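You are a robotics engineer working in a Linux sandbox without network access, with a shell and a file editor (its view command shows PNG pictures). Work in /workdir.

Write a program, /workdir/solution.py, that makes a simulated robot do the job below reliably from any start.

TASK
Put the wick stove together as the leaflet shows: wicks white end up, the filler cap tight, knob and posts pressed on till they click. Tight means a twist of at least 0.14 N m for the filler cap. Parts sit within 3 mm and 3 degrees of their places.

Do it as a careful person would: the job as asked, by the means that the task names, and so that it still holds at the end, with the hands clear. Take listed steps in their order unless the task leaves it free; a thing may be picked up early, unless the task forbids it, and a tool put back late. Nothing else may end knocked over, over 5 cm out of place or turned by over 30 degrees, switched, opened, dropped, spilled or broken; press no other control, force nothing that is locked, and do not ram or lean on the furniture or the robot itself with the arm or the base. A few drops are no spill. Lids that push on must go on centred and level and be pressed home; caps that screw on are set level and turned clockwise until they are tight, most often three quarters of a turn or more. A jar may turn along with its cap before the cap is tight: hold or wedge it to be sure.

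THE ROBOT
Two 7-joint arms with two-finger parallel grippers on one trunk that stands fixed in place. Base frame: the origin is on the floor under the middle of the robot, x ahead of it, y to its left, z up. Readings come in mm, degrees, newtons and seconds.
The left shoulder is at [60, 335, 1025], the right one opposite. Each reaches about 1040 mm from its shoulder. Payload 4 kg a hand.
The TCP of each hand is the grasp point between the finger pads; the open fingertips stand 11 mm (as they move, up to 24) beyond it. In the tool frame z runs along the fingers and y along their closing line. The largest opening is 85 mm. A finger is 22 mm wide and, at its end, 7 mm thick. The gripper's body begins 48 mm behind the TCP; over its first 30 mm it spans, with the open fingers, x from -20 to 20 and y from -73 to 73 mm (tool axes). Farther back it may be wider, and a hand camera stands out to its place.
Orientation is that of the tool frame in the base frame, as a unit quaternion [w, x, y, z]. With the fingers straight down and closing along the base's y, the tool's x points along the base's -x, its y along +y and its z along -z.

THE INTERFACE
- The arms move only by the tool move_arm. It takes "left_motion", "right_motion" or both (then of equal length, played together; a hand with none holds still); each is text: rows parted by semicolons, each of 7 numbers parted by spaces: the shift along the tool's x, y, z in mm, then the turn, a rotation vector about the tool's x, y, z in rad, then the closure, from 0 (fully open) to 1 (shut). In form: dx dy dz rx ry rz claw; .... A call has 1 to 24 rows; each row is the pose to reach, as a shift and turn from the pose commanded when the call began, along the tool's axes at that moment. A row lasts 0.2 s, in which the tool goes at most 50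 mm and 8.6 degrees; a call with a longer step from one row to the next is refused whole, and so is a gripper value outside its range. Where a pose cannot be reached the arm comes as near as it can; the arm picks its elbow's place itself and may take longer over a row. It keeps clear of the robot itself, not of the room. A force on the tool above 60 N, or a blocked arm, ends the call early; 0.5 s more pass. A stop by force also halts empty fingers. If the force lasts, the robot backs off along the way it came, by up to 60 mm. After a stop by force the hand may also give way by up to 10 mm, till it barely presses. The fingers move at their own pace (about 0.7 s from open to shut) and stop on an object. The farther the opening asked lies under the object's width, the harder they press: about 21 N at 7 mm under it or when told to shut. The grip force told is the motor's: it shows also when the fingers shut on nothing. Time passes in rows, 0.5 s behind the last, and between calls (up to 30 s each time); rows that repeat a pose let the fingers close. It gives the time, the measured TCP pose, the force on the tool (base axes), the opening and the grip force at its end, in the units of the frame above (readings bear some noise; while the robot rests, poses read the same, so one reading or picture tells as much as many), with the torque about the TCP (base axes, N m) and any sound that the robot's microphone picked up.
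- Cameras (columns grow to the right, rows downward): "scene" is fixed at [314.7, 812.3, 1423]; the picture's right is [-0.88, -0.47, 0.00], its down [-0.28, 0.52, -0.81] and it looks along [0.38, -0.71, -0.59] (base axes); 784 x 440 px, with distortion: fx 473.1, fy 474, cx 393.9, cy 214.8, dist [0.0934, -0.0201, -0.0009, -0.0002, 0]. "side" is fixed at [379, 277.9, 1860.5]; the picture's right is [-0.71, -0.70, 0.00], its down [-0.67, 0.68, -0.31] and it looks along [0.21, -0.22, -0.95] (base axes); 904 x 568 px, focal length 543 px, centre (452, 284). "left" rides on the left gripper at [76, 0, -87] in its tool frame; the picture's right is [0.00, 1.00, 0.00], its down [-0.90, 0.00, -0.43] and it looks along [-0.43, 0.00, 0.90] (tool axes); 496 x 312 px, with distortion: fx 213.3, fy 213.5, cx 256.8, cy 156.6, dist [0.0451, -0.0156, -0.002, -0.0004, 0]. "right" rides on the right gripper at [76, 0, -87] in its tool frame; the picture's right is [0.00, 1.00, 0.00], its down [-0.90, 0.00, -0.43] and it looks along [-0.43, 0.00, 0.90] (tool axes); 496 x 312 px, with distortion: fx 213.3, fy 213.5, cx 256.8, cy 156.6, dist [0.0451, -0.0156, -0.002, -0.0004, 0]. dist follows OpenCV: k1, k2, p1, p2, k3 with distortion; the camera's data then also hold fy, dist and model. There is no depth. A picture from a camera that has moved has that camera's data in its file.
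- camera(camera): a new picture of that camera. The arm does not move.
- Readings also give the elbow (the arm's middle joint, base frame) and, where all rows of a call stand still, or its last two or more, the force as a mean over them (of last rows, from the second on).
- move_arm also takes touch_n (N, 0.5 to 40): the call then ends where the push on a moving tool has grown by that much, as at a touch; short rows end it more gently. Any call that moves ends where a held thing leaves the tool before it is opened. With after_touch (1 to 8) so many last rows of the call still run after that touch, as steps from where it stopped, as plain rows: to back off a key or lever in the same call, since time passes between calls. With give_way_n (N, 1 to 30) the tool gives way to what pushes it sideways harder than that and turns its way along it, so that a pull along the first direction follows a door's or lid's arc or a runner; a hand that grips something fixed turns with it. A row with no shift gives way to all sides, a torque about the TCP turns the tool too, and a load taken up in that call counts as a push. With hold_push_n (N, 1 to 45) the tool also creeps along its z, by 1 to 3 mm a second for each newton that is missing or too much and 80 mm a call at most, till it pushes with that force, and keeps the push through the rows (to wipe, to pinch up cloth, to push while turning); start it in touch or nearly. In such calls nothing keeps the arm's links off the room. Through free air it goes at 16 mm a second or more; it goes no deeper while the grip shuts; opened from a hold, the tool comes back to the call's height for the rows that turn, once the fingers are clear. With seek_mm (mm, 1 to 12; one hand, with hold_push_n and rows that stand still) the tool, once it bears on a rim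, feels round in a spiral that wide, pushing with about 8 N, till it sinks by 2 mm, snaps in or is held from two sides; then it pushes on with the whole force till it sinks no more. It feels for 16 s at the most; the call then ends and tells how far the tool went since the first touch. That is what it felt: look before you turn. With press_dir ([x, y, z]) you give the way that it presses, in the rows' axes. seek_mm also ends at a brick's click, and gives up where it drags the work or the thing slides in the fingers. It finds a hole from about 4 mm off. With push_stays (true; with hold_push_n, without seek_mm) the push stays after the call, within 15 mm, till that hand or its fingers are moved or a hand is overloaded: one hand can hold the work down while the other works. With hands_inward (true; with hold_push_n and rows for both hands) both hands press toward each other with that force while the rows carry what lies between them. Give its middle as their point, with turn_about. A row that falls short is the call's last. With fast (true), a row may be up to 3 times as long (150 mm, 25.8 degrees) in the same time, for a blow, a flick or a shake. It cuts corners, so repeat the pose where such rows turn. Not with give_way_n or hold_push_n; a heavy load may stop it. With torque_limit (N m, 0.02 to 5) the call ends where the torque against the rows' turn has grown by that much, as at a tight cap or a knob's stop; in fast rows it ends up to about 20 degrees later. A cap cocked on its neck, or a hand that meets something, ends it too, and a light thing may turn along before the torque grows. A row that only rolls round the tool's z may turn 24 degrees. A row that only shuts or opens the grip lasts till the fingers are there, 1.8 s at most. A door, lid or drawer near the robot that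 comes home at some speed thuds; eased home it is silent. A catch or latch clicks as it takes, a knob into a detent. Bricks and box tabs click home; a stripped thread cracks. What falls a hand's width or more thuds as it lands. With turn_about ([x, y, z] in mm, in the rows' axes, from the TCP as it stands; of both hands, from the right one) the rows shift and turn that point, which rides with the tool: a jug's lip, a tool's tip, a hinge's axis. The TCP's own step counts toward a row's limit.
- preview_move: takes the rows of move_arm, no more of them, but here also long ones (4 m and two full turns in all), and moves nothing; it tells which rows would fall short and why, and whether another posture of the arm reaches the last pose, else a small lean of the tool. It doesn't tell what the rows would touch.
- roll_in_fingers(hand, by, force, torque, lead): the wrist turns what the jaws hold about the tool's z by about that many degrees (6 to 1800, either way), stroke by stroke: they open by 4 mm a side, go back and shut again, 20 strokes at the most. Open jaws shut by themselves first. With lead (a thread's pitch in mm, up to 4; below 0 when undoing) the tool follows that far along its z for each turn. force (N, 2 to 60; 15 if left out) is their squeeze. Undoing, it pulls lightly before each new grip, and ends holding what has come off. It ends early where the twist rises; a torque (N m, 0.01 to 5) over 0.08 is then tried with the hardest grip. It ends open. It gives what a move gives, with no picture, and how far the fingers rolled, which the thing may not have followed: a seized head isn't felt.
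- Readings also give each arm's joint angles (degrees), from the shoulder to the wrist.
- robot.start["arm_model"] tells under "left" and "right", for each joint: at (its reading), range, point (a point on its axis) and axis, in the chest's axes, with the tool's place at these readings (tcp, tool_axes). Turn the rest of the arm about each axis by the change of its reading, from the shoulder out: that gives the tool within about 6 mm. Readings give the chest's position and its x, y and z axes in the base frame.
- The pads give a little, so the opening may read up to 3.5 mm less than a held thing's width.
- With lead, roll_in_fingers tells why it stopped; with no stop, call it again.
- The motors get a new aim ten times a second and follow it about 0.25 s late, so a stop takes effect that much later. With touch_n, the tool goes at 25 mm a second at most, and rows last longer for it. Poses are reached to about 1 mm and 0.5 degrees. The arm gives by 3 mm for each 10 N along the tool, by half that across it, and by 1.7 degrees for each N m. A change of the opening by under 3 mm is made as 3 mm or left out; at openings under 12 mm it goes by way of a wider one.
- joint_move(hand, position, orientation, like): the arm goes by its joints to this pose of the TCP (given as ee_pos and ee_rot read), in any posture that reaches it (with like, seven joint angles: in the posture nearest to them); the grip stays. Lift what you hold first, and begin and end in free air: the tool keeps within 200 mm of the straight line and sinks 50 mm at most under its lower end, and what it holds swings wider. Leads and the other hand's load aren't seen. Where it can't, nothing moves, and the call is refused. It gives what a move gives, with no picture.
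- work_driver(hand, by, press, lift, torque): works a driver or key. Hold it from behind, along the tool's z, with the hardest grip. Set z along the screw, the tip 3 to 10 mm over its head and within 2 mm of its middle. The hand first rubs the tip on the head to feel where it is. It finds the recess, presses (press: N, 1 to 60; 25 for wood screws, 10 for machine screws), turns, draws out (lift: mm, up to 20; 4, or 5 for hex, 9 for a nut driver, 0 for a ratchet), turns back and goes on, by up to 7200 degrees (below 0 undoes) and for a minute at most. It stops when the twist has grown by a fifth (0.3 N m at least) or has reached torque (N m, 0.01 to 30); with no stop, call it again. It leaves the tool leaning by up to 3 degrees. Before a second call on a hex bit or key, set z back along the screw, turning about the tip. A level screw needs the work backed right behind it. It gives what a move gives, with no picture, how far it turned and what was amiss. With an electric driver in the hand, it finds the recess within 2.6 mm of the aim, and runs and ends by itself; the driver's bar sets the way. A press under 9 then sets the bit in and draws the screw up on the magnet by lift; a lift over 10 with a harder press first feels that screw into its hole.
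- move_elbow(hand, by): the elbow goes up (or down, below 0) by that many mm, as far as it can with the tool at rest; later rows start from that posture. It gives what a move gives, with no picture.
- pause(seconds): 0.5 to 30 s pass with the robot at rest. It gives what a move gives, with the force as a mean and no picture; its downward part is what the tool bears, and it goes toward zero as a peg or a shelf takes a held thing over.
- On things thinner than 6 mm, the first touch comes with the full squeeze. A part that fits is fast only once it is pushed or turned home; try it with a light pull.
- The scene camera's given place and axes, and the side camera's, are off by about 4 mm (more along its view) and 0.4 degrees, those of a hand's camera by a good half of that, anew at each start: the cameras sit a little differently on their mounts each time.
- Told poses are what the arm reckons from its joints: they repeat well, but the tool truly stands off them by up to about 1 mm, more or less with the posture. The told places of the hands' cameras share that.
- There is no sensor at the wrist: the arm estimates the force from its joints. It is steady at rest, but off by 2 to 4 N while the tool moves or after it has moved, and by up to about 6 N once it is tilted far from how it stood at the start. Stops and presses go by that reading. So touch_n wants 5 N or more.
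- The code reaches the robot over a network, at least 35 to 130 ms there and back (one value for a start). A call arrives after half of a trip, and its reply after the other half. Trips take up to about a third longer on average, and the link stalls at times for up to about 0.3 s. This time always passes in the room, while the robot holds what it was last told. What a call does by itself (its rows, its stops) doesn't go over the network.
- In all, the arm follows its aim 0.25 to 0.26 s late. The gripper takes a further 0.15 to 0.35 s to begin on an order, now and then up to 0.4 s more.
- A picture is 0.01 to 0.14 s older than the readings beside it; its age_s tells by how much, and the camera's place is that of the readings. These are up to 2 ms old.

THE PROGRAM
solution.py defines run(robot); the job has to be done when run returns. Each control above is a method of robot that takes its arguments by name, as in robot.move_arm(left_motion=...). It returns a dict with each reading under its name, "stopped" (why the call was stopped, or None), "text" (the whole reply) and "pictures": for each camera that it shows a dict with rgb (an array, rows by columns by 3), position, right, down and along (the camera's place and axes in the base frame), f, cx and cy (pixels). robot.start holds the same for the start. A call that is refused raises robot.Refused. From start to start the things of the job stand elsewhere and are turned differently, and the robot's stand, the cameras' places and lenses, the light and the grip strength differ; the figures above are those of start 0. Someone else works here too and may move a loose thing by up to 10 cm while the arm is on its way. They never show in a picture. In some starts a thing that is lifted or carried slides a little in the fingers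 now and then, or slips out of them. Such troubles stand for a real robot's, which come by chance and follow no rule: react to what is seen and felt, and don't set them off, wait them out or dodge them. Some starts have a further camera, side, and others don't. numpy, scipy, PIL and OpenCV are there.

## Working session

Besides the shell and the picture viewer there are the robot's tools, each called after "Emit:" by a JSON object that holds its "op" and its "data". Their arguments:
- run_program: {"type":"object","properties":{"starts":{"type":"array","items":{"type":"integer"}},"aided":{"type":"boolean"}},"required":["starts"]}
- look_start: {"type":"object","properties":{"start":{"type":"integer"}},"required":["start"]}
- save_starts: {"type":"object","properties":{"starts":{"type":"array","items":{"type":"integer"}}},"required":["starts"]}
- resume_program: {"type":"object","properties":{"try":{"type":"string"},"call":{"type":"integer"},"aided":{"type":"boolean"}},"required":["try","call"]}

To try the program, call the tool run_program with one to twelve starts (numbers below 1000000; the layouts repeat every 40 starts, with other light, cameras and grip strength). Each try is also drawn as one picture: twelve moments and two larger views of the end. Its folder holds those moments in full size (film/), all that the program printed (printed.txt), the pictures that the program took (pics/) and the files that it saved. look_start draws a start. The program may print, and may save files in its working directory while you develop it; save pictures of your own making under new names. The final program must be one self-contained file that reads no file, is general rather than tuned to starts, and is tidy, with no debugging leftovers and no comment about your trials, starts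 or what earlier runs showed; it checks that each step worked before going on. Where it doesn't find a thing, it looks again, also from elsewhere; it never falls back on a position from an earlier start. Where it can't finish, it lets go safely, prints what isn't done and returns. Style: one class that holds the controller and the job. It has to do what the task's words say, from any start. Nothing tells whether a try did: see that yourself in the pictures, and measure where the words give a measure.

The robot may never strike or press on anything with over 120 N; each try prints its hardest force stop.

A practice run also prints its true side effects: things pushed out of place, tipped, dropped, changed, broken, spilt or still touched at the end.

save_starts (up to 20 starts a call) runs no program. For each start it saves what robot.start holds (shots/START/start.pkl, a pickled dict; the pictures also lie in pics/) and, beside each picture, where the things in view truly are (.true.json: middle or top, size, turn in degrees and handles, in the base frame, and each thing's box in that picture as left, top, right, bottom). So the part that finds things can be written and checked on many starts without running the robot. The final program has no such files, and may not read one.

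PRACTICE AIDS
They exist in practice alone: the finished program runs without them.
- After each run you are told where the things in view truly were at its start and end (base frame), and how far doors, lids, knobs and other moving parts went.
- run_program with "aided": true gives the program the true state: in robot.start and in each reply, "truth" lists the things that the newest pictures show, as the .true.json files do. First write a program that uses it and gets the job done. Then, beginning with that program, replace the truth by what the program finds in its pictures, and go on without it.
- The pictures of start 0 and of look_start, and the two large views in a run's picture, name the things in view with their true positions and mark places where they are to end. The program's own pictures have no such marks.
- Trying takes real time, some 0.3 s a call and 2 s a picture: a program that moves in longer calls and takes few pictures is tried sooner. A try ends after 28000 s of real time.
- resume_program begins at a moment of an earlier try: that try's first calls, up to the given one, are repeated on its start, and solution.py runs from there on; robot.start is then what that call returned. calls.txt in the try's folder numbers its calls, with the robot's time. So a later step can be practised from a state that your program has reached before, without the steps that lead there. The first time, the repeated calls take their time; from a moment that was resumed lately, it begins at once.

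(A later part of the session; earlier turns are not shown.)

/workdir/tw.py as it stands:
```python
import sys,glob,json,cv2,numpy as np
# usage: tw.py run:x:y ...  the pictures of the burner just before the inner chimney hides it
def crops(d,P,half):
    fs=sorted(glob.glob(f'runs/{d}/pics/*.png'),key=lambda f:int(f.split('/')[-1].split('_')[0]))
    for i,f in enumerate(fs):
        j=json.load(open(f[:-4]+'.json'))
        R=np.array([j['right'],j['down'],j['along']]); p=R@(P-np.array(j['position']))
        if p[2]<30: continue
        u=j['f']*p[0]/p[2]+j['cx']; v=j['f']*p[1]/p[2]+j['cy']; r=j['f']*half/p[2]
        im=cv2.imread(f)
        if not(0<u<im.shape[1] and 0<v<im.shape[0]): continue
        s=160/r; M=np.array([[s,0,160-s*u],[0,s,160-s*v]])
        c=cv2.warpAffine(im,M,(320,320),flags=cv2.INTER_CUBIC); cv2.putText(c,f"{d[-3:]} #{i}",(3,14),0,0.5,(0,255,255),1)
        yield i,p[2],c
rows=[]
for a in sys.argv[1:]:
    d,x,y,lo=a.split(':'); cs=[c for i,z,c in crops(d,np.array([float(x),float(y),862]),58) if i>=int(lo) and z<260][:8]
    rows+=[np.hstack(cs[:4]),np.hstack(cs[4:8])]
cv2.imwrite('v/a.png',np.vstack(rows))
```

Emit:
{"op": "run_program", "data": {"starts": [224,225,226,227,228,229,230,231]}}

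```text
start 224: the program ran to its end; ended at 1408 s after 645 calls; force stops 0; side effects: none; picture: runs/037_start224/film.png
truly, at the start (base frame, mm): stove wick middle [434.0, 370.0, 774.0], turned -90.0 degrees; stove wick middle [434.0, 334.0, 774.0], turned -90.0 degrees; stove wick middle [434.0, 298.0, 774.0], turned -90.0 degrees; stove wick middle [434.0, 262.0, 774.0], turned -90.0 degrees; stove wick middle [474.0, 370.0, 774.0], turned -90.0 degrees; stove wick middle [474.0, 334.0, 774.0], turned -90.0 degrees; stove wick middle [474.0, 298.0, 774.0], turned -90.0 degrees; stove wick middle [474.0, 262.0, 774.0], turned -90.0 degrees; inner chimney middle [530.0, -133.0, 784.0], turned 107.0 degrees; outer chimney middle [663.0, -137.0, 787.0], turned -178.0 degrees; heat shield middle [663.0, -365.0, 793.0], turned 98.0 degrees; flame spreader middle [443.0, -337.0, 755.0], turned 146.0 degrees; pan support middle [637.0, 439.0, 752.0], turned 35.0 degrees; filler cap middle [415.0, 440.0, 750.0], turned 150.0 degrees; wick knob middle [432.0, -215.0, 750.0], turned -169.0 degrees; support post middle [554.0, -230.0, 824.0], turned -90.0 degrees
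truly, at the end (base frame, mm): stove wick middle [650.0, 66.0, 836.0], turned -172.0 degrees; stove wick middle [600.0, 45.0, 836.0], turned -84.0 degrees; stove wick middle [580.0, 95.0, 836.0], turned -37.0 degrees; stove wick middle [630.0, 115.0, 836.0], turned -52.0 degrees; stove wick middle [629.0, 45.0, 836.0], turned -108.0 degrees; stove wick middle [580.0, 66.0, 836.0], turned -83.0 degrees; stove wick middle [600.0, 116.0, 836.0], turned -114.0 degrees; stove wick middle [649.0, 95.0, 836.0], turned -110.0 degrees; inner chimney middle [615.0, 80.0, 891.0], turned 109.0 degrees; outer chimney middle [615.0, 80.0, 894.0], turned -105.0 degrees; heat shield middle [615.0, 81.0, 901.0], turned -156.0 degrees; flame spreader middle [616.0, 80.0, 940.0], turned 94.0 degrees; pan support middle [615.0, 81.0, 969.0], turned 30.0 degrees; filler cap middle [567.0, 163.0, 834.0], turned 32.0 degrees; wick knob middle [566.0, -3.0, 839.0], turned 106.0 degrees; support post middle [660.0, 158.0, 887.0], turned -127.0 degrees
post: it slipped out of the fingers.
The stove is put together.

start 225: the program ran to its end; ended at 1880 s after 813 calls; force stops 0; side effects: none; picture: runs/037_start225/film.png
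truly, at the start (base frame, mm): stove wick middle [434.0, 270.0, 774.0], turned -90.0 degrees; stove wick middle [434.0, 234.0, 774.0], turned -90.0 degrees; stove wick middle [434.0, 198.0, 774.0], turned -90.0 degrees; stove wick middle [434.0, 162.0, 774.0], turned -90.0 degrees; stove wick middle [474.0, 270.0, 774.0], turned -90.0 degrees; stove wick middle [474.0, 234.0, 774.0], turned -90.0 degrees; stove wick middle [474.0, 198.0, 774.0], turned -90.0 degrees; stove wick middle [474.0, 162.0, 774.0], turned -90.0 degrees; inner chimney middle [396.0, -71.0, 784.0], turned -51.0 degrees; outer chimney middle [702.0, -280.0, 787.0], turned -37.0 degrees; heat shield middle [652.0, -461.0, 793.0], turned -104.0 degrees; flame spreader middle [479.0, -202.0, 755.0], turned 158.0 degrees; pan support middle [681.0, 305.0, 752.0], turned 167.0 degrees; filler cap middle [416.0, 379.0, 750.0], turned -134.0 degrees; wick knob middle [602.0, -263.0, 750.0], turned -21.0 degrees; support post middle [554.0, -330.0, 824.0], turned -90.0 degrees
truly, at the end (base frame, mm): stove wick middle [649.0, -34.0, 836.0], turned 161.0 degrees; stove wick middle [628.0, -55.0, 836.0], turned -36.0 degrees; stove wick middle [600.0, 15.0, 836.0], turned 159.0 degrees; inner chimney middle [615.0, -19.0, 891.0], turned 51.0 degrees; outer chimney middle [614.0, -20.0, 894.0], turned -29.0 degrees; heat shield middle [614.0, -21.0, 901.0], turned -60.0 degrees; flame spreader middle [615.0, -19.0, 940.0], turned -142.0 degrees; pan support middle [614.0, -19.0, 969.0], turned 150.0 degrees; filler cap middle [566.0, 64.0, 834.0], turned 97.0 degrees; wick knob middle [566.0, -103.0, 839.0], turned 15.0 degrees; support post middle [659.0, 58.0, 887.0], turned 25.0 degrees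; support post middle [524.0, -19.0, 887.0], turned 146.0 degrees; support post middle [659.0, -98.0, 887.0], turned -59.0 degrees
wick: it slipped out of the fingers.
post: it slipped out of the fingers.
post: it doesn't click.
The stove is put together.

start 226: the program ran to its end; ended at 1663 s after 716 calls; force stops 0; side effects: none; picture: runs/037_start226/film.png
truly, at the start (base frame, mm): stove wick middle [434.0, 320.0, 774.0], turned -90.0 degrees; stove wick middle [434.0, 284.0, 774.0], turned -90.0 degrees; stove wick middle [434.0, 248.0, 774.0], turned -90.0 degrees; stove wick middle [434.0, 212.0, 774.0], turned -90.0 degrees; stove wick middle [474.0, 320.0, 774.0], turned -90.0 degrees; stove wick middle [474.0, 284.0, 774.0], turned -90.0 degrees; stove wick middle [474.0, 248.0, 774.0], turned -90.0 degrees; stove wick middle [474.0, 212.0, 774.0], turned -90.0 degrees; inner chimney middle [423.0, -286.0, 784.0], turned 169.0 degrees; outer chimney middle [684.0, -170.0, 787.0], turned -90.0 degrees; heat shield middle [669.0, -315.0, 794.0], turned -90.0 degrees; flame spreader middle [403.0, -73.0, 755.0], turned -54.0 degrees; pan support middle [629.0, 305.0, 752.0], turned -90.0 degrees; filler cap middle [434.0, 447.0, 750.0], turned -72.0 degrees; wick knob middle [532.0, -206.0, 750.0], turned 76.0 degrees; support post middle [554.0, -280.0, 824.0], turned -90.0 degrees
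truly, at the end (base frame, mm): stove wick middle [650.0, 15.0, 836.0], turned 81.0 degrees; stove wick middle [579.0, 44.0, 836.0], turned -125.0 degrees; inner chimney middle [614.0, 30.0, 891.0], turned -135.0 degrees; outer chimney middle [614.0, 31.0, 894.0], turned -100.0 degrees; heat shield middle [615.0, 30.0, 901.0], turned -117.0 degrees; flame spreader middle [615.0, 30.0, 940.0], turned 34.0 degrees; pan support middle [615.0, 31.0, 969.0], turned -90.0 degrees; filler cap middle [566.0, 113.0, 834.0], turned 129.0 degrees; wick knob middle [566.0, -53.0, 839.0], turned 62.0 degrees; support post middle [659.0, 108.0, 887.0], turned 9.0 degrees; support post middle [659.0, -48.0, 887.0], turned -11.0 degrees; support post middle [524.0, 30.0, 887.0], turned -36.0 degrees
post: it slipped out of the fingers.
The stove is put together.

start 227: the program ran to its end; ended at 1394 s after 639 calls; force stops 0; side effects: none; picture: runs/037_start227/film.png
truly, at the start (base frame, mm): stove wick middle [534.0, 270.0, 774.0], turned -90.0 degrees; stove wick middle [534.0, 234.0, 774.0], turned -90.0 degrees; stove wick middle [534.0, 198.0, 774.0], turned -90.0 degrees; stove wick middle [534.0, 162.0, 774.0], turned -90.0 degrees; stove wick middle [574.0, 270.0, 774.0], turned -90.0 degrees; stove wick middle [574.0, 234.0, 774.0], turned -90.0 degrees; stove wick middle [574.0, 198.0, 774.0], turned -90.0 degrees; stove wick middle [574.0, 162.0, 774.0], turned -90.0 degrees; inner chimney middle [570.0, -518.0, 758.0], turned -1.0 degrees; outer chimney middle [784.0, -220.0, 787.0], turned -90.0 degrees; heat shield middle [752.0, -402.0, 794.0], turned -3.0 degrees; flame spreader middle [526.0, -233.0, 755.0], turned 167.0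 degrees; pan support middle [744.0, 290.0, 752.0], turned 78.0 degrees; filler cap middle [502.0, 378.0, 750.0], turned 42.0 degrees; wick knob middle [543.0, 120.0, 750.0], turned 124.0 degrees; support post middle [654.0, -330.0, 824.0], turned -90.0 degrees
truly, at the end (base frame, mm): stove wick middle [750.0, -34.0, 836.0], turned -162.0 degrees; stove wick middle [700.0, -55.0, 836.0], turned -96.0 degrees; stove wick middle [679.0, -5.0, 836.0], turned -65.0 degrees; stove wick middle [729.0, 15.0, 836.0], turned -141.0 degrees; stove wick middle [729.0, -55.0, 836.0], turned 169.0 degrees; stove wick middle [679.0, -34.0, 836.0], turned -145.0 degrees; stove wick middle [700.0, 15.0, 836.0], turned -44.0 degrees; stove wick middle [749.0, -5.0, 836.0], turned -49.0 degrees; inner chimney middle [715.0, -20.0, 891.0], turned 127.0 degrees; outer chimney middle [714.0, -19.0, 894.0], turned -93.0 degrees; heat shield middle [714.0, -19.0, 901.0], turned 98.0 degrees; flame spreader middle [715.0, -19.0, 940.0], turned 114.0 degrees; pan support middle [715.0, -19.0, 969.0], turned 30.0 degrees; filler cap middle [666.0, 63.0, 834.0], turned 25.0 degrees; wick knob middle [666.0, -103.0, 839.0], turned 87.0 degrees; support post middle [759.0, 58.0, 887.0], turned 8.0 degrees
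The stove is put together.

start 228: the program ran to its end; ended at 2035 s after 897 calls; force stops 0; side effects: none; picture: runs/037_start228/film.png
truly, at the start (base frame, mm): stove wick middle [384.0, 370.0, 774.0], turned -90.0 degrees; stove wick middle [384.0, 334.0, 774.0], turned -90.0 degrees; stove wick middle [384.0, 298.0, 774.0], turned -90.0 degrees; stove wick middle [384.0, 262.0, 774.0], turned -90.0 degrees; stove wick middle [424.0, 370.0, 774.0], turned -90.0 degrees; stove wick middle [424.0, 334.0, 774.0], turned -90.0 degrees; stove wick middle [424.0, 298.0, 774.0], turned -90.0 degrees; stove wick middle [424.0, 262.0, 774.0], turned -90.0 degrees; inner chimney middle [460.0, -103.0, 784.0], turned -163.0 degrees; outer chimney middle [603.0, -108.0, 787.0], turned -177.0 degrees; heat shield middle [597.0, -320.0, 794.0], turned 80.0 degrees; flame spreader middle [427.0, -226.0, 755.0], turned -163.0 degrees; pan support middle [579.0, 416.0, 752.0], turned -75.0 degrees; filler cap middle [379.0, 453.0, 750.0], turned 15.0 degrees; wick knob middle [461.0, -361.0, 744.0], turned 134.0 degrees; support post middle [504.0, -230.0, 824.0], turned -90.0 degrees
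truly, at the end (base frame, mm): stove wick middle [599.0, 65.0, 836.0], turned 129.0 degrees; stove wick middle [550.0, 45.0, 836.0], turned -30.0 degrees; stove wick middle [529.0, 95.0, 836.0], turned -154.0 degrees; stove wick middle [579.0, 115.0, 836.0], turned -15.0 degrees; stove wick middle [579.0, 45.0, 836.0], turned -86.0 degrees; stove wick middle [529.0, 66.0, 836.0], turned -164.0 degrees; stove wick middle [550.0, 115.0, 836.0], turned 25.0 degrees; stove wick middle [600.0, 95.0, 836.0], turned 17.0 degrees; inner chimney middle [564.0, 80.0, 891.0], turned -157.0 degrees; outer chimney middle [565.0, 80.0, 894.0], turned -116.0 degrees; heat shield middle [564.0, 80.0, 901.0], turned 74.0 degrees; flame spreader middle [565.0, 79.0, 940.0], turned -130.0 degrees; pan support middle [565.0, 80.0, 969.0], turned -90.0 degrees; filler cap middle [516.0, 163.0, 834.0], turned -75.0 degrees; wick knob middle [516.0, -3.0, 839.0], turned 91.0 degrees; support post middle [609.0, 158.0, 887.0], turned -139.0 degrees
knob: it slipped out of the fingers.
knob: it isn't where it seemed to be.
knob: it doesn't go onto its seat.
heat shield: it slipped out of the fingers.
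The stove is put together.

start 229: the program ran to its end; ended at 1398 s after 631 calls; force stops 0; side effects: none; picture: runs/037_start229/film.png
truly, at the start (base frame, mm): stove wick middle [434.0, 270.0, 774.0], turned -90.0 degrees; stove wick middle [434.0, 234.0, 774.0], turned -90.0 degrees; stove wick middle [434.0, 198.0, 774.0], turned -90.0 degrees; stove wick middle [434.0, 162.0, 774.0], turned -90.0 degrees; stove wick middle [474.0, 270.0, 774.0], turned -90.0 degrees; stove wick middle [474.0, 234.0, 774.0], turned -90.0 degrees; stove wick middle [474.0, 198.0, 774.0], turned -90.0 degrees; stove wick middle [474.0, 162.0, 774.0], turned -90.0 degrees; inner chimney middle [481.0, -424.0, 784.0], turned -65.0 degrees; outer chimney middle [684.0, -220.0, 787.0], turned -90.0 degrees; heat shield middle [669.0, -365.0, 794.0], turned -90.0 degrees; flame spreader middle [567.0, -229.0, 755.0], turned -120.0 degrees; pan support middle [650.0, 298.0, 752.0], turned 98.0 degrees; filler cap middle [468.0, 433.0, 738.0], turned -27.0 degrees; wick knob middle [462.0, -72.0, 750.0], turned 105.0 degrees; support post middle [554.0, -330.0, 824.0], turned -90.0 degrees
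truly, at the end (base frame, mm): stove wick middle [650.0, -35.0, 836.0], turned -145.0 degrees; stove wick middle [599.0, -55.0, 836.0], turned -95.0 degrees; stove wick middle [579.0, -5.0, 836.0], turned 172.0 degrees; stove wick middle [628.0, 15.0, 836.0], turned -133.0 degrees; stove wick middle [629.0, -55.0, 836.0], turned -57.0 degrees; stove wick middle [579.0, -34.0, 836.0], turned -104.0 degrees; stove wick middle [599.0, 15.0, 836.0], turned 127.0 degrees; stove wick middle [649.0, -5.0, 836.0], turned -170.0 degrees; inner chimney middle [615.0, -20.0, 891.0], turned -45.0 degrees; outer chimney middle [614.0, -20.0, 894.0], turned -45.0 degrees; heat shield middle [614.0, -20.0, 901.0], turned -85.0 degrees; flame spreader middle [614.0, -20.0, 940.0], turned -76.0 degrees; pan support middle [615.0, -20.0, 969.0], turned 30.0 degrees; filler cap middle [566.0, 63.0, 834.0], turned -177.0 degrees; wick knob middle [566.0, -103.0, 839.0], turned 123.0 degrees; support post middle [659.0, 58.0, 887.0], turned 31.0 degrees
The stove is put together.

start 230: the program ran to its end; ended at 1551 s after 690 calls; force stops 0; side effects: none; picture: runs/037_start230/film.png
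truly, at the start (base frame, mm): stove wick middle [484.0, 270.0, 774.0], turned -90.0 degrees; stove wick middle [484.0, 234.0, 774.0], turned -90.0 degrees; stove wick middle [484.0, 198.0, 774.0], turned -90.0 degrees; stove wick middle [484.0, 162.0, 774.0], turned -90.0 degrees; stove wick middle [524.0, 270.0, 774.0], turned -90.0 degrees; stove wick middle [524.0, 234.0, 774.0], turned -90.0 degrees; stove wick middle [524.0, 198.0, 774.0], turned -90.0 degrees; stove wick middle [524.0, 162.0, 774.0], turned -90.0 degrees; inner chimney middle [531.0, -438.0, 784.0], turned -112.0 degrees; outer chimney middle [679.0, -227.0, 787.0], turned -98.0 degrees; heat shield middle [719.0, -365.0, 794.0], turned -90.0 degrees; flame spreader middle [486.0, -170.0, 755.0], turned 44.0 degrees; pan support middle [677.0, 232.0, 752.0], turned -93.0 degrees; filler cap middle [516.0, 426.0, 738.0], turned -8.0 degrees; wick knob middle [428.0, -320.0, 745.0], turned -97.0 degrees; support post middle [604.0, -330.0, 824.0], turned -90.0 degrees
truly, at the end (base frame, mm): stove wick middle [699.0, -34.0, 836.0], turned -174.0 degrees; stove wick middle [629.0, -34.0, 836.0], turned -72.0 degrees; inner chimney middle [665.0, -20.0, 891.0], turned -128.0 degrees; outer chimney middle [664.0, -19.0, 894.0], turned -4.0 degrees; heat shield middle [665.0, -20.0, 901.0], turned -96.0 degrees; flame spreader middle [666.0, -20.0, 940.0], turned 127.0 degrees; pan support middle [665.0, -20.0, 969.0], turned -90.0 degrees; filler cap middle [616.0, 63.0, 834.0], turned -173.0 degrees; wick knob middle [616.0, -103.0, 839.0], turned 139.0 degrees; support post middle [709.0, 58.0, 887.0], turned 67.0 degrees; support post middle [574.0, -20.0, 887.0], turned -9.0 degrees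; support post middle [709.0, -98.0, 887.0], turned -8.0 degrees; dish brush middle [50.0, -698.0, 930.0], turned -180.0 degrees
wick: it slipped out of the fingers.
outer chimney: it slipped out of the fingers.
post: it slipped out of the fingers.
The stove is put together.

start 231: the program ran to its end; ended at 1395 s after 633 calls; force stops 0; side effects: none; picture: runs/037_start231/film.png
truly, at the start (base frame, mm): stove wick middle [434.0, 370.0, 774.0], turned -90.0 degrees; stove wick middle [434.0, 334.0, 774.0], turned -90.0 degrees; stove wick middle [434.0, 298.0, 774.0], turned -90.0 degrees; stove wick middle [434.0, 262.0, 774.0], turned -90.0 degrees; stove wick middle [474.0, 370.0, 774.0], turned -90.0 degrees; stove wick middle [474.0, 334.0, 774.0], turned -90.0 degrees; stove wick middle [474.0, 298.0, 774.0], turned -90.0 degrees; stove wick middle [474.0, 262.0, 774.0], turned -90.0 degrees; inner chimney middle [499.0, -86.0, 784.0], turned 180.0 degrees; outer chimney middle [684.0, -120.0, 787.0], turned -90.0 degrees; heat shield middle [669.0, -265.0, 794.0], turned -90.0 degrees; flame spreader middle [479.0, -295.0, 755.0], turned 3.0 degrees; pan support middle [634.0, 339.0, 752.0], turned 6.0 degrees; filler cap middle [443.0, 525.0, 744.0], turned -137.0 degrees; wick knob middle [504.0, -173.0, 750.0], turned -145.0 degrees; support post middle [554.0, -230.0, 824.0], turned -90.0 degrees
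truly, at the end (base frame, mm): stove wick middle [649.0, 66.0, 836.0], turned 152.0 degrees; stove wick middle [599.0, 45.0, 836.0], turned -70.0 degrees; stove wick middle [579.0, 94.0, 836.0], turned -96.0 degrees; stove wick middle [629.0, 115.0, 836.0], turned -117.0 degrees; stove wick middle [629.0, 45.0, 836.0], turned -42.0 degrees; stove wick middle [579.0, 66.0, 836.0], turned -112.0 degrees; stove wick middle [600.0, 115.0, 836.0], turned -120.0 degrees; stove wick middle [649.0, 95.0, 836.0], turned -102.0 degrees; inner chimney middle [615.0, 80.0, 891.0], turned -19.0 degrees; outer chimney middle [614.0, 81.0, 894.0], turned -23.0 degrees; heat shield middle [614.0, 80.0, 901.0], turned -115.0 degrees; flame spreader middle [615.0, 79.0, 940.0], turned -33.0 degrees; pan support middle [615.0, 80.0, 969.0], turned -90.0 degrees; filler cap middle [566.0, 163.0, 834.0], turned 54.0 degrees; support post middle [659.0, 158.0, 887.0], turned -138.0 degrees; support post middle [524.0, 80.0, 887.0], turned -17.0 degrees
The stove is put together.
```

```bash
cd /workdir; cat > tx.py <<'E'
import sys,glob,json,cv2,numpy as np
# usage: tx.py run:x:y ...  last two slanted views of the bare burner + last view of the whole stove
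def load(d):
    for f in sorted(glob.glob(f'runs/{d}/pics/*.png'),key=lambda f:int(f.split('/')[-1].split('_')[0])):
        yield json.load(open(f[:-4]+'.json')),cv2.imread(f)
def proj(j,P):
    p=np.array([j['right'],j['down'],j['along']])@(np.array(P,float)-j['position']); return j['f']*p[0]/p[2]+j['cx'],j['f']*p[1]/p[2]+j['cy'],p[2]
def crop(j,im,P,half,t):
    u,v,z=proj(j,P); s=150/(j['f']*half/z)
    c=cv2.warpAffine(im,np.array([[s,0,150-s*u],[0,s,150-s*v]]),(300,300),flags=cv2.INTER_CUBIC); cv2.putText(c,t,(3,14),0,0.5,(0,255,255),1); return c
rows=[]
for a in sys.argv[1:]:
    d,x,y=a.split(':'); x,y=float(x),float(y); L=list(load(d)); ok=[]
    for i,(j,im) in enumerate(L):
        u,v,z=proj(j,(x,y,857)); ray=np.array([x,y,857])-j['position']
        if 100<z<240 and 60<u<430 and 50<v<200 and -ray[2]/np.linalg.norm(ray)<0.96:
            pts=[proj(j,(x+r*np.cos(t),y+r*np.sin(t),849))[:2] for r in (10,56) for t in np.arange(0,6.2,0.5)]
            g=np.array([im[int(np.clip(v,0,311)),int(np.clip(u,0,495))].mean() for u,v in pts])
            if np.sort(g)[2]>85: ok.append(i)
    cs=[crop(*L[i],(x,y,862),58,f'{d[-3:]} #{i}') for i in ok[-2:]]+[crop(*L[i],(x,y,900),150,f'#{i}') for i in (len(L)-2,len(L)-1)]
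    rows.append(np.hstack(cs))
cv2.imwrite('v/a.png',np.vstack(rows))
E
python tx.py 037_start225:614:-20 037_start226:614:30 037_start230:664:-20 037_start231:614:80
```

```text
(no output)
```

View /workdir/v/a.png

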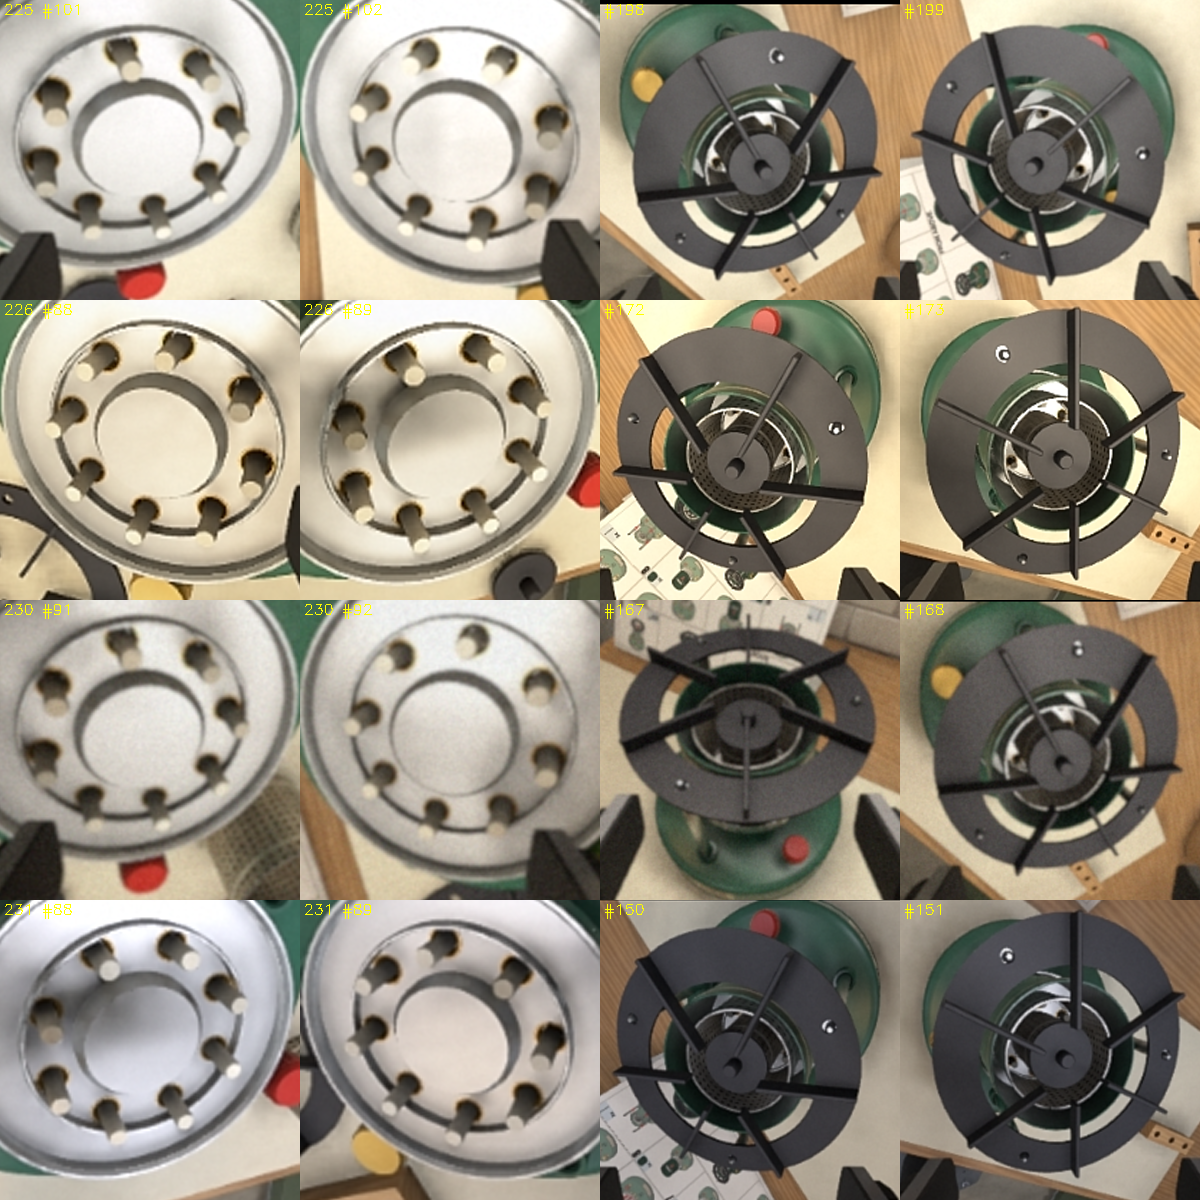

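Emit:
{"op": "run_program", "data": {"starts": [232,233,234,235,236,237,238,239]}}

```text
start 232: the program ran to its end; ended at 1388 s after 645 calls; force stops 0; side effects: none; picture: runs/038_start232/film.png
truly, at the start (base frame, mm): stove wick middle [534.0, 370.0, 774.0], turned -90.0 degrees; stove wick middle [534.0, 334.0, 774.0], turned -90.0 degrees; stove wick middle [534.0, 298.0, 774.0], turned -90.0 degrees; stove wick middle [534.0, 262.0, 774.0], turned -90.0 degrees; stove wick middle [574.0, 370.0, 774.0], turned -90.0 degrees; stove wick middle [574.0, 334.0, 774.0], turned -90.0 degrees; stove wick middle [574.0, 298.0, 774.0], turned -90.0 degrees; stove wick middle [574.0, 262.0, 774.0], turned -90.0 degrees; inner chimney middle [539.0, 130.0, 784.0], turned -166.0 degrees; outer chimney middle [784.0, -159.0, 787.0], turned 176.0 degrees; heat shield middle [751.0, -333.0, 794.0], turned 92.0 degrees; flame spreader middle [650.0, -115.0, 755.0], turned 133.0 degrees; pan support middle [704.0, 326.0, 752.0], turned 86.0 degrees; filler cap middle [590.0, 507.0, 750.0], turned -99.0 degrees; wick knob middle [567.0, -255.0, 750.0], turned -130.0 degrees; support post middle [654.0, -230.0, 824.0], turned -90.0 degrees
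truly, at the end (base frame, mm): stove wick middle [700.0, 45.0, 836.0], turned -52.0 degrees; stove wick middle [680.0, 94.0, 836.0], turned -128.0 degrees; stove wick middle [729.0, 115.0, 836.0], turned -158.0 degrees; stove wick middle [679.0, 65.0, 836.0], turned -39.0 degrees; stove wick middle [700.0, 115.0, 836.0], turned -174.0 degrees; stove wick middle [749.0, 95.0, 836.0], turned -158.0 degrees; inner chimney middle [715.0, 80.0, 891.0], turned 138.0 degrees; outer chimney middle [714.0, 81.0, 894.0], turned 156.0 degrees; heat shield middle [715.0, 80.0, 901.0], turned 76.0 degrees; flame spreader middle [715.0, 79.0, 940.0], turned 158.0 degrees; pan support middle [715.0, 80.0, 969.0], turned 30.0 degrees; filler cap middle [666.0, 163.0, 834.0], turned -113.0 degrees; wick knob middle [666.0, -3.0, 839.0], turned -162.0 degrees; support post middle [759.0, 158.0, 887.0], turned -153.0 degrees; support post middle [624.0, 80.0, 887.0], turned -34.0 degrees; support post middle [759.0, 2.0, 887.0], turned -85.0 degrees
post: it slipped out of the fingers.
The stove is put together.

start 233: the program ran to its end; ended at 1351 s after 620 calls; force stops 0; side effects: none; picture: runs/038_start233/film.png
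truly, at the start (base frame, mm): stove wick middle [484.0, 220.0, 774.0], turned -90.0 degrees; stove wick middle [484.0, 184.0, 774.0], turned -90.0 degrees; stove wick middle [484.0, 148.0, 774.0], turned -90.0 degrees; stove wick middle [484.0, 112.0, 774.0], turned -90.0 degrees; stove wick middle [524.0, 220.0, 774.0], turned -90.0 degrees; stove wick middle [524.0, 184.0, 774.0], turned -90.0 degrees; stove wick middle [524.0, 148.0, 774.0], turned -90.0 degrees; stove wick middle [524.0, 112.0, 774.0], turned -90.0 degrees; inner chimney middle [485.0, -130.0, 784.0], turned -179.0 degrees; outer chimney middle [778.0, -275.0, 787.0], turned 175.0 degrees; heat shield middle [711.0, -435.0, 794.0], turned 172.0 degrees; flame spreader middle [528.0, -513.0, 751.0], turned 100.0 degrees; pan support middle [688.0, 255.0, 752.0], turned 2.0 degrees; filler cap middle [499.0, 370.0, 745.0], turned 163.0 degrees; wick knob middle [496.0, -72.0, 750.0], turned 158.0 degrees; support post middle [604.0, -380.0, 824.0], turned -90.0 degrees
truly, at the end (base frame, mm): stove wick middle [699.0, -85.0, 836.0], turned -139.0 degrees; stove wick middle [650.0, -105.0, 836.0], turned -127.0 degrees; stove wick middle [629.0, -56.0, 836.0], turned -178.0 degrees; stove wick middle [679.0, -35.0, 836.0], turned -172.0 degrees; stove wick middle [679.0, -105.0, 836.0], turned -54.0 degrees; stove wick middle [629.0, -84.0, 836.0], turned -107.0 degrees; stove wick middle [650.0, -35.0, 836.0], turned 167.0 degrees; stove wick middle [699.0, -55.0, 836.0], turned -128.0 degrees; inner chimney middle [665.0, -69.0, 891.0], turned 90.0 degrees; outer chimney middle [665.0, -70.0, 894.0], turned -139.0 degrees; heat shield middle [665.0, -69.0, 901.0], turned -125.0 degrees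; flame spreader middle [665.0, -69.0, 940.0], turned -140.0 degrees; pan support middle [665.0, -69.0, 969.0], turned 30.0 degrees; filler cap middle [616.0, 13.0, 834.0], turned -7.0 degrees; wick knob middle [617.0, -153.0, 839.0], turned -45.0 degrees; support post middle [709.0, 8.0, 887.0], turned 19.0 degrees
The stove is put together.

start 234: the program ran to its end; ended at 1971 s after 825 calls; force stops 0; side effects: none; picture: runs/038_start234/film.png
truly, at the start (base frame, mm): stove wick middle [434.0, 420.0, 774.0], turned -90.0 degrees; stove wick middle [434.0, 384.0, 774.0], turned -90.0 degrees; stove wick middle [434.0, 348.0, 774.0], turned -90.0 degrees; stove wick middle [434.0, 312.0, 774.0], turned -90.0 degrees; stove wick middle [474.0, 420.0, 774.0], turned -90.0 degrees; stove wick middle [474.0, 384.0, 774.0], turned -90.0 degrees; stove wick middle [474.0, 348.0, 774.0], turned -90.0 degrees; stove wick middle [474.0, 312.0, 774.0], turned -90.0 degrees; inner chimney middle [500.0, -93.0, 784.0], turned -65.0 degrees; outer chimney middle [608.0, -82.0, 787.0], turned -86.0 degrees; heat shield middle [643.0, -224.0, 794.0], turned -94.0 degrees; flame spreader middle [450.0, -250.0, 755.0], turned 167.0 degrees; pan support middle [649.0, 431.0, 752.0], turned -111.0 degrees; filler cap middle [459.0, 572.0, 744.0], turned 171.0 degrees; wick knob middle [440.0, 248.0, 750.0], turned 92.0 degrees; support post middle [554.0, -180.0, 824.0], turned -90.0 degrees
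truly, at the end (base frame, mm): stove wick middle [650.0, 116.0, 836.0], turned 98.0 degrees; stove wick middle [600.0, 94.0, 836.0], turned -167.0 degrees; stove wick middle [579.0, 144.0, 836.0], turned -30.0 degrees; stove wick middle [629.0, 165.0, 836.0], turned -167.0 degrees; stove wick middle [629.0, 95.0, 836.0], turned -135.0 degrees; stove wick middle [580.0, 115.0, 836.0], turned -135.0 degrees; stove wick middle [600.0, 165.0, 836.0], turned -107.0 degrees; stove wick middle [649.0, 144.0, 836.0], turned 47.0 degrees; inner chimney middle [615.0, 130.0, 891.0], turned -144.0 degrees; outer chimney middle [614.0, 129.0, 894.0], turned -60.0 degrees; heat shield middle [615.0, 129.0, 901.0], turned -103.0 degrees; flame spreader middle [615.0, 130.0, 940.0], turned -122.0 degrees; pan support middle [615.0, 130.0, 969.0], turned 150.0 degrees; filler cap middle [566.0, 213.0, 834.0], turned 3.0 degrees; wick knob middle [567.0, 47.0, 839.0], turned -74.0 degrees; support post middle [659.0, 208.0, 887.0], turned 9.0 degrees
wick: it slipped out of the fingers.
wick: it slipped out of the fingers.
wick: the fingers missed it.
wick: the fingers missed it.
flame spreader: it slipped out of the fingers.
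The stove is put together.

start 235: the program ran to its end; ended at 1377 s after 640 calls; force stops 0; side effects: none; picture: runs/038_start235/film.png
truly, at the start (base frame, mm): stove wick middle [484.0, 420.0, 774.0], turned -90.0 degrees; stove wick middle [484.0, 384.0, 774.0], turned -90.0 degrees; stove wick middle [484.0, 348.0, 774.0], turned -90.0 degrees; stove wick middle [484.0, 312.0, 774.0], turned -90.0 degrees; stove wick middle [524.0, 420.0, 774.0], turned -90.0 degrees; stove wick middle [524.0, 384.0, 774.0], turned -90.0 degrees; stove wick middle [524.0, 348.0, 774.0], turned -90.0 degrees; stove wick middle [524.0, 312.0, 774.0], turned -90.0 degrees; inner chimney middle [470.0, -131.0, 784.0], turned 148.0 degrees; outer chimney middle [734.0, -70.0, 787.0], turned -90.0 degrees; heat shield middle [719.0, -215.0, 794.0], turned -90.0 degrees; flame spreader middle [524.0, -235.0, 755.0], turned 127.0 degrees; pan support middle [691.0, 452.0, 752.0], turned -106.0 degrees; filler cap middle [517.0, 520.0, 750.0], turned 79.0 degrees; wick knob middle [573.0, -63.0, 750.0], turned -38.0 degrees; support post middle [604.0, -180.0, 824.0], turned -90.0 degrees
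truly, at the end (base frame, mm): stove wick middle [700.0, 115.0, 836.0], turned -52.0 degrees; stove wick middle [650.0, 95.0, 836.0], turned -105.0 degrees; stove wick middle [629.0, 144.0, 836.0], turned 20.0 degrees; stove wick middle [679.0, 165.0, 836.0], turned -133.0 degrees; stove wick middle [679.0, 95.0, 836.0], turned -91.0 degrees; stove wick middle [629.0, 115.0, 836.0], turned -104.0 degrees; stove wick middle [650.0, 165.0, 836.0], turned -123.0 degrees; stove wick middle [700.0, 145.0, 836.0], turned -152.0 degrees; inner chimney middle [665.0, 130.0, 891.0], turned -133.0 degrees; outer chimney middle [665.0, 130.0, 894.0], turned -98.0 degrees; heat shield middle [665.0, 129.0, 901.0], turned -125.0 degrees; flame spreader middle [666.0, 129.0, 940.0], turned 160.0 degrees; pan support middle [665.0, 129.0, 969.0], turned -90.0 degrees; filler cap middle [616.0, 213.0, 834.0], turned -11.0 degrees; wick knob middle [617.0, 47.0, 839.0], turned -48.0 degrees; support post middle [709.0, 208.0, 887.0], turned -75.0 degrees
The stove is put together.

start 236: the program ran to its end; ended at 1391 s after 638 calls; force stops 0; side effects: none; picture: runs/038_start236/film.png
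truly, at the start (base frame, mm): stove wick middle [534.0, 420.0, 774.0], turned -90.0 degrees; stove wick middle [534.0, 384.0, 774.0], turned -90.0 degrees; stove wick middle [534.0, 348.0, 774.0], turned -90.0 degrees; stove wick middle [534.0, 312.0, 774.0], turned -90.0 degrees; stove wick middle [574.0, 420.0, 774.0], turned -90.0 degrees; stove wick middle [574.0, 384.0, 774.0], turned -90.0 degrees; stove wick middle [574.0, 348.0, 774.0], turned -90.0 degrees; stove wick middle [574.0, 312.0, 774.0], turned -90.0 degrees; inner chimney middle [640.0, -60.0, 784.0], turned -166.0 degrees; outer chimney middle [784.0, -70.0, 787.0], turned -90.0 degrees; heat shield middle [769.0, -215.0, 794.0], turned -90.0 degrees; flame spreader middle [550.0, -147.0, 755.0], turned -143.0 degrees; pan support middle [783.0, 466.0, 752.0], turned 179.0 degrees; filler cap middle [507.0, 554.0, 750.0], turned 154.0 degrees; wick knob middle [544.0, 27.0, 750.0], turned 22.0 degrees; support post middle [654.0, -180.0, 824.0], turned -90.0 degrees
truly, at the end (base frame, mm): stove wick middle [750.0, 115.0, 836.0], turned -159.0 degrees; stove wick middle [700.0, 95.0, 836.0], turned -47.0 degrees; stove wick middle [680.0, 144.0, 836.0], turned -18.0 degrees; stove wick middle [729.0, 165.0, 836.0], turned 162.0 degrees; stove wick middle [729.0, 95.0, 836.0], turned -179.0 degrees; stove wick middle [680.0, 116.0, 836.0], turned -47.0 degrees; stove wick middle [700.0, 165.0, 836.0], turned -61.0 degrees; stove wick middle [750.0, 145.0, 836.0], turned -170.0 degrees; inner chimney middle [715.0, 130.0, 891.0], turned -149.0 degrees; outer chimney middle [715.0, 129.0, 894.0], turned -91.0 degrees; heat shield middle [715.0, 130.0, 901.0], turned -10.0 degrees; flame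 spreader middle [716.0, 130.0, 940.0], turned -73.0 degrees; pan support middle [715.0, 130.0, 969.0], turned 150.0 degrees; filler cap middle [666.0, 213.0, 834.0], turned 114.0 degrees; wick knob middle [667.0, 47.0, 839.0], turned -25.0 degrees; support post middle [759.0, 208.0, 887.0], turned -168.0 degrees
The stove is put together.

start 237: the program ran to its end; ended at 1166 s after 433 calls; force stops 0; side effects: st cap on the floor; picture: runs/038_start237/film.png
truly, at the start (base frame, mm): stove wick middle [384.0, 220.0, 774.0], turned -90.0 degrees; stove wick middle [384.0, 184.0, 774.0], turned -90.0 degrees; stove wick middle [384.0, 148.0, 774.0], turned -90.0 degrees; stove wick middle [384.0, 112.0, 774.0], turned -90.0 degrees; stove wick middle [424.0, 220.0, 774.0], turned -90.0 degrees; stove wick middle [424.0, 184.0, 774.0], turned -90.0 degrees; stove wick middle [424.0, 148.0, 774.0], turned -90.0 degrees; stove wick middle [424.0, 112.0, 774.0], turned -90.0 degrees; inner chimney middle [354.0, -6.0, 784.0], turned -144.0 degrees; outer chimney middle [687.0, -261.0, 787.0], turned 10.0 degrees; heat shield middle [619.0, -415.0, 794.0], turned -90.0 degrees; flame spreader middle [384.0, -135.0, 755.0], turned -71.0 degrees; pan support middle [579.0, 205.0, 752.0], turned -90.0 degrees; filler cap middle [444.0, 372.0, 744.0], turned 25.0 degrees; wick knob middle [549.0, -319.0, 750.0], turned -51.0 degrees; support post middle [504.0, -380.0, 824.0], turned -90.0 degrees
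truly, at the end (base frame, mm): stove wick middle [384.0, 220.0, 774.0], turned -90.0 degrees; stove wick middle [384.0, 184.0, 774.0], turned -90.0 degrees; stove wick middle [384.0, 148.0, 774.0], turned -90.0 degrees; stove wick middle [384.0, 112.0, 774.0], turned -90.0 degrees; stove wick middle [424.0, 220.0, 774.0], turned -90.0 degrees; stove wick middle [424.0, 184.0, 774.0], turned -90.0 degrees; stove wick middle [424.0, 148.0, 774.0], turned -90.0 degrees; stove wick middle [424.0, 112.0, 774.0], turned -90.0 degrees; inner chimney middle [354.0, -6.0, 784.0], turned -144.0 degrees; outer chimney middle [687.0, -261.0, 787.0], turned 10.0 degrees; heat shield middle [619.0, -415.0, 794.0], turned -90.0 degrees; flame spreader middle [384.0, -135.0, 755.0], turned -71.0 degrees; pan support middle [579.0, 205.0, 752.0], turned -90.0 degrees; wick knob middle [516.0, -153.0, 839.0], turned 29.0 degrees; support post middle [504.0, -380.0, 824.0], turned -90.0 degrees; support post middle [504.0, -420.0, 824.0], turned -90.0 degrees
knob: it is no longer in its place.
filler cap: it slipped out of the fingers.
filler cap: it isn't where it seemed to be.
filler cap: it isn't where it seemed to be.
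filler cap: it isn't where it seemed to be.
filler cap: it isn't where it seemed to be.
filler cap: it isn't where it seemed to be.
filler cap: it isn't where it seemed to be.
filler cap: it isn't where it seemed to be.
filler cap: it isn't where it seemed to be.
Stopped: the filler cap could not be fitted.
Not done: filler cap, wick, wick, wick, wick, wick, wick, wick, wick, inner chimney, flame spreader, outer chimney, heat shield, post, post, post, pan support.

start 238: the program ran to its end; ended at 1568 s after 669 calls; force stops 0; side effects: none; picture: runs/038_start238/film.png
truly, at the start (base frame, mm): stove wick middle [434.0, 420.0, 774.0], turned -90.0 degrees; stove wick middle [434.0, 384.0, 774.0], turned -90.0 degrees; stove wick middle [434.0, 348.0, 774.0], turned -90.0 degrees; stove wick middle [434.0, 312.0, 774.0], turned -90.0 degrees; stove wick middle [474.0, 420.0, 774.0], turned -90.0 degrees; stove wick middle [474.0, 384.0, 774.0], turned -90.0 degrees; stove wick middle [474.0, 348.0, 774.0], turned -90.0 degrees; stove wick middle [474.0, 312.0, 774.0], turned -90.0 degrees; inner chimney middle [533.0, -126.0, 784.0], turned -74.0 degrees; outer chimney middle [686.0, -54.0, 787.0], turned -94.0 degrees; heat shield middle [669.0, -215.0, 794.0], turned -90.0 degrees; flame spreader middle [424.0, -257.0, 755.0], turned -155.0 degrees; pan support middle [682.0, 391.0, 752.0], turned -172.0 degrees; filler cap middle [370.0, 590.0, 738.0], turned -104.0 degrees; wick knob middle [521.0, -45.0, 750.0], turned 169.0 degrees; support post middle [554.0, -180.0, 824.0], turned -90.0 degrees
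truly, at the end (base frame, mm): stove wick middle [649.0, 116.0, 836.0], turned 21.0 degrees; stove wick middle [599.0, 95.0, 836.0], turned 175.0 degrees; stove wick middle [579.0, 145.0, 836.0], turned -25.0 degrees; stove wick middle [629.0, 165.0, 836.0], turned 170.0 degrees; stove wick middle [629.0, 95.0, 836.0], turned 156.0 degrees; stove wick middle [579.0, 116.0, 836.0], turned 157.0 degrees; stove wick middle [600.0, 165.0, 836.0], turned 156.0 degrees; stove wick middle [650.0, 145.0, 836.0], turned -96.0 degrees; inner chimney middle [615.0, 130.0, 891.0], turned -54.0 degrees; outer chimney middle [614.0, 131.0, 894.0], turned -107.0 degrees; heat shield middle [614.0, 131.0, 901.0], turned -130.0 degrees; flame spreader middle [615.0, 129.0, 940.0], turned -140.0 degrees; pan support middle [615.0, 130.0, 969.0], turned 150.0 degrees; filler cap middle [566.0, 213.0, 834.0], turned -12.0 degrees; wick knob middle [566.0, 47.0, 839.0], turned 165.0 degrees; support post middle [659.0, 208.0, 887.0], turned -128.0 degrees
The stove is put together.

start 239: the program ran to its end; ended at 1451 s after 660 calls; force stops 0; side effects: none; picture: runs/038_start239/film.png
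truly, at the start (base frame, mm): stove wick middle [484.0, 270.0, 774.0], turned -90.0 degrees; stove wick middle [484.0, 234.0, 774.0], turned -90.0 degrees; stove wick middle [484.0, 198.0, 774.0], turned -90.0 degrees; stove wick middle [484.0, 162.0, 774.0], turned -90.0 degrees; stove wick middle [524.0, 270.0, 774.0], turned -90.0 degrees; stove wick middle [524.0, 234.0, 774.0], turned -90.0 degrees; stove wick middle [524.0, 198.0, 774.0], turned -90.0 degrees; stove wick middle [524.0, 162.0, 774.0], turned -90.0 degrees; inner chimney middle [445.0, -8.0, 784.0], turned -20.0 degrees; outer chimney middle [790.0, -279.0, 787.0], turned -2.0 degrees; heat shield middle [710.0, -466.0, 793.0], turned -10.0 degrees; flame spreader middle [445.0, -416.0, 755.0], turned 119.0 degrees; pan support middle [681.0, 303.0, 752.0], turned -179.0 degrees; filler cap middle [473.0, 424.0, 744.0], turned -71.0 degrees; wick knob middle [493.0, -264.0, 750.0], turned 91.0 degrees; support post middle [604.0, -330.0, 824.0], turned -90.0 degrees
truly, at the end (base frame, mm): stove wick middle [699.0, -34.0, 836.0], turned 110.0 degrees; stove wick middle [650.0, -55.0, 836.0], turned -142.0 degrees; stove wick middle [629.0, -5.0, 836.0], turned -146.0 degrees; stove wick middle [679.0, 15.0, 836.0], turned -178.0 degrees; stove wick middle [679.0, -55.0, 836.0], turned -162.0 degrees; stove wick middle [629.0, -35.0, 836.0], turned -67.0 degrees; stove wick middle [650.0, 15.0, 836.0], turned -171.0 degrees; stove wick middle [699.0, -6.0, 836.0], turned -131.0 degrees; inner chimney middle [664.0, -19.0, 891.0], turned 54.0 degrees; outer chimney middle [664.0, -20.0, 894.0], turned 7.0 degrees; heat shield middle [663.0, -20.0, 901.0], turned 51.0 degrees; flame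 spreader middle [665.0, -19.0, 940.0], turned -66.0 degrees; pan support middle [664.0, -19.0, 969.0], turned 150.0 degrees; filler cap middle [616.0, 63.0, 834.0], turned 133.0 degrees; wick knob middle [616.0, -103.0, 839.0], turned 119.0 degrees; support post middle [709.0, 58.0, 887.0], turned 68.0 degrees
wick: it is no longer in its place.
The stove is put together.
```

```bash
cd /workdir; python tx.py 038_start232:714:80 038_start234:614:130 038_start239:664:-20 036_start220:664:80; for d in 034_start200 036_start216 038_start239; do cmp solution.py runs/$d/solution.py && echo same; done; grep -n -i "truth\|pickle\|open(\|debug\|trial\|TODO" solution.py; grep -n "^class \|^def run" solution.py; cat runs/03[4-8]_start*/printed.txt | grep -c slipped;  cat runs/03[4-8]_start*/printed.txt | grep -c "put together"; grep -l slipped runs/038_start*/printed.txt runs/037_start23*/printed.txt
```

```text
same
same
same
1104:class Trouble(Exception):
1108:class Missing(Trouble):
1112:class StoveAssembly:
1745:def run(robot):
23
38
runs/038_start232/printed.txt
runs/038_start234/printed.txt
runs/038_start237/printed.txt
runs/037_start230/printed.txt
```

View /workdir/v/a.png

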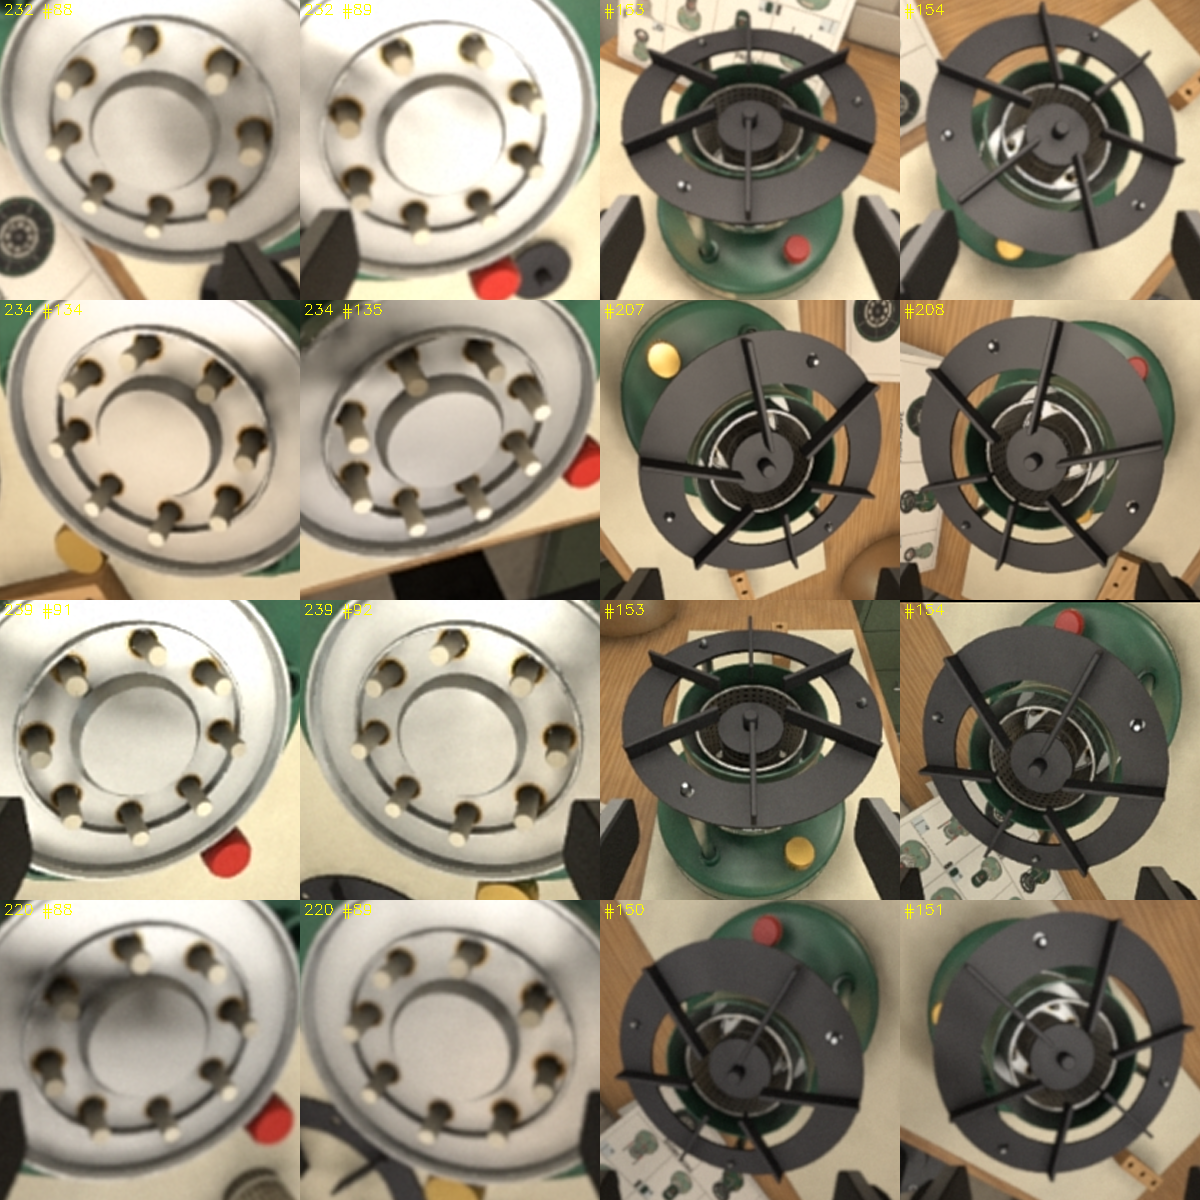

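```bash
cd /workdir; python tw.py 038_start234:614:130:133; grep -c slipped runs/03[4-8]_start*/printed.txt | grep -vc ':0'
```

```text
16
```

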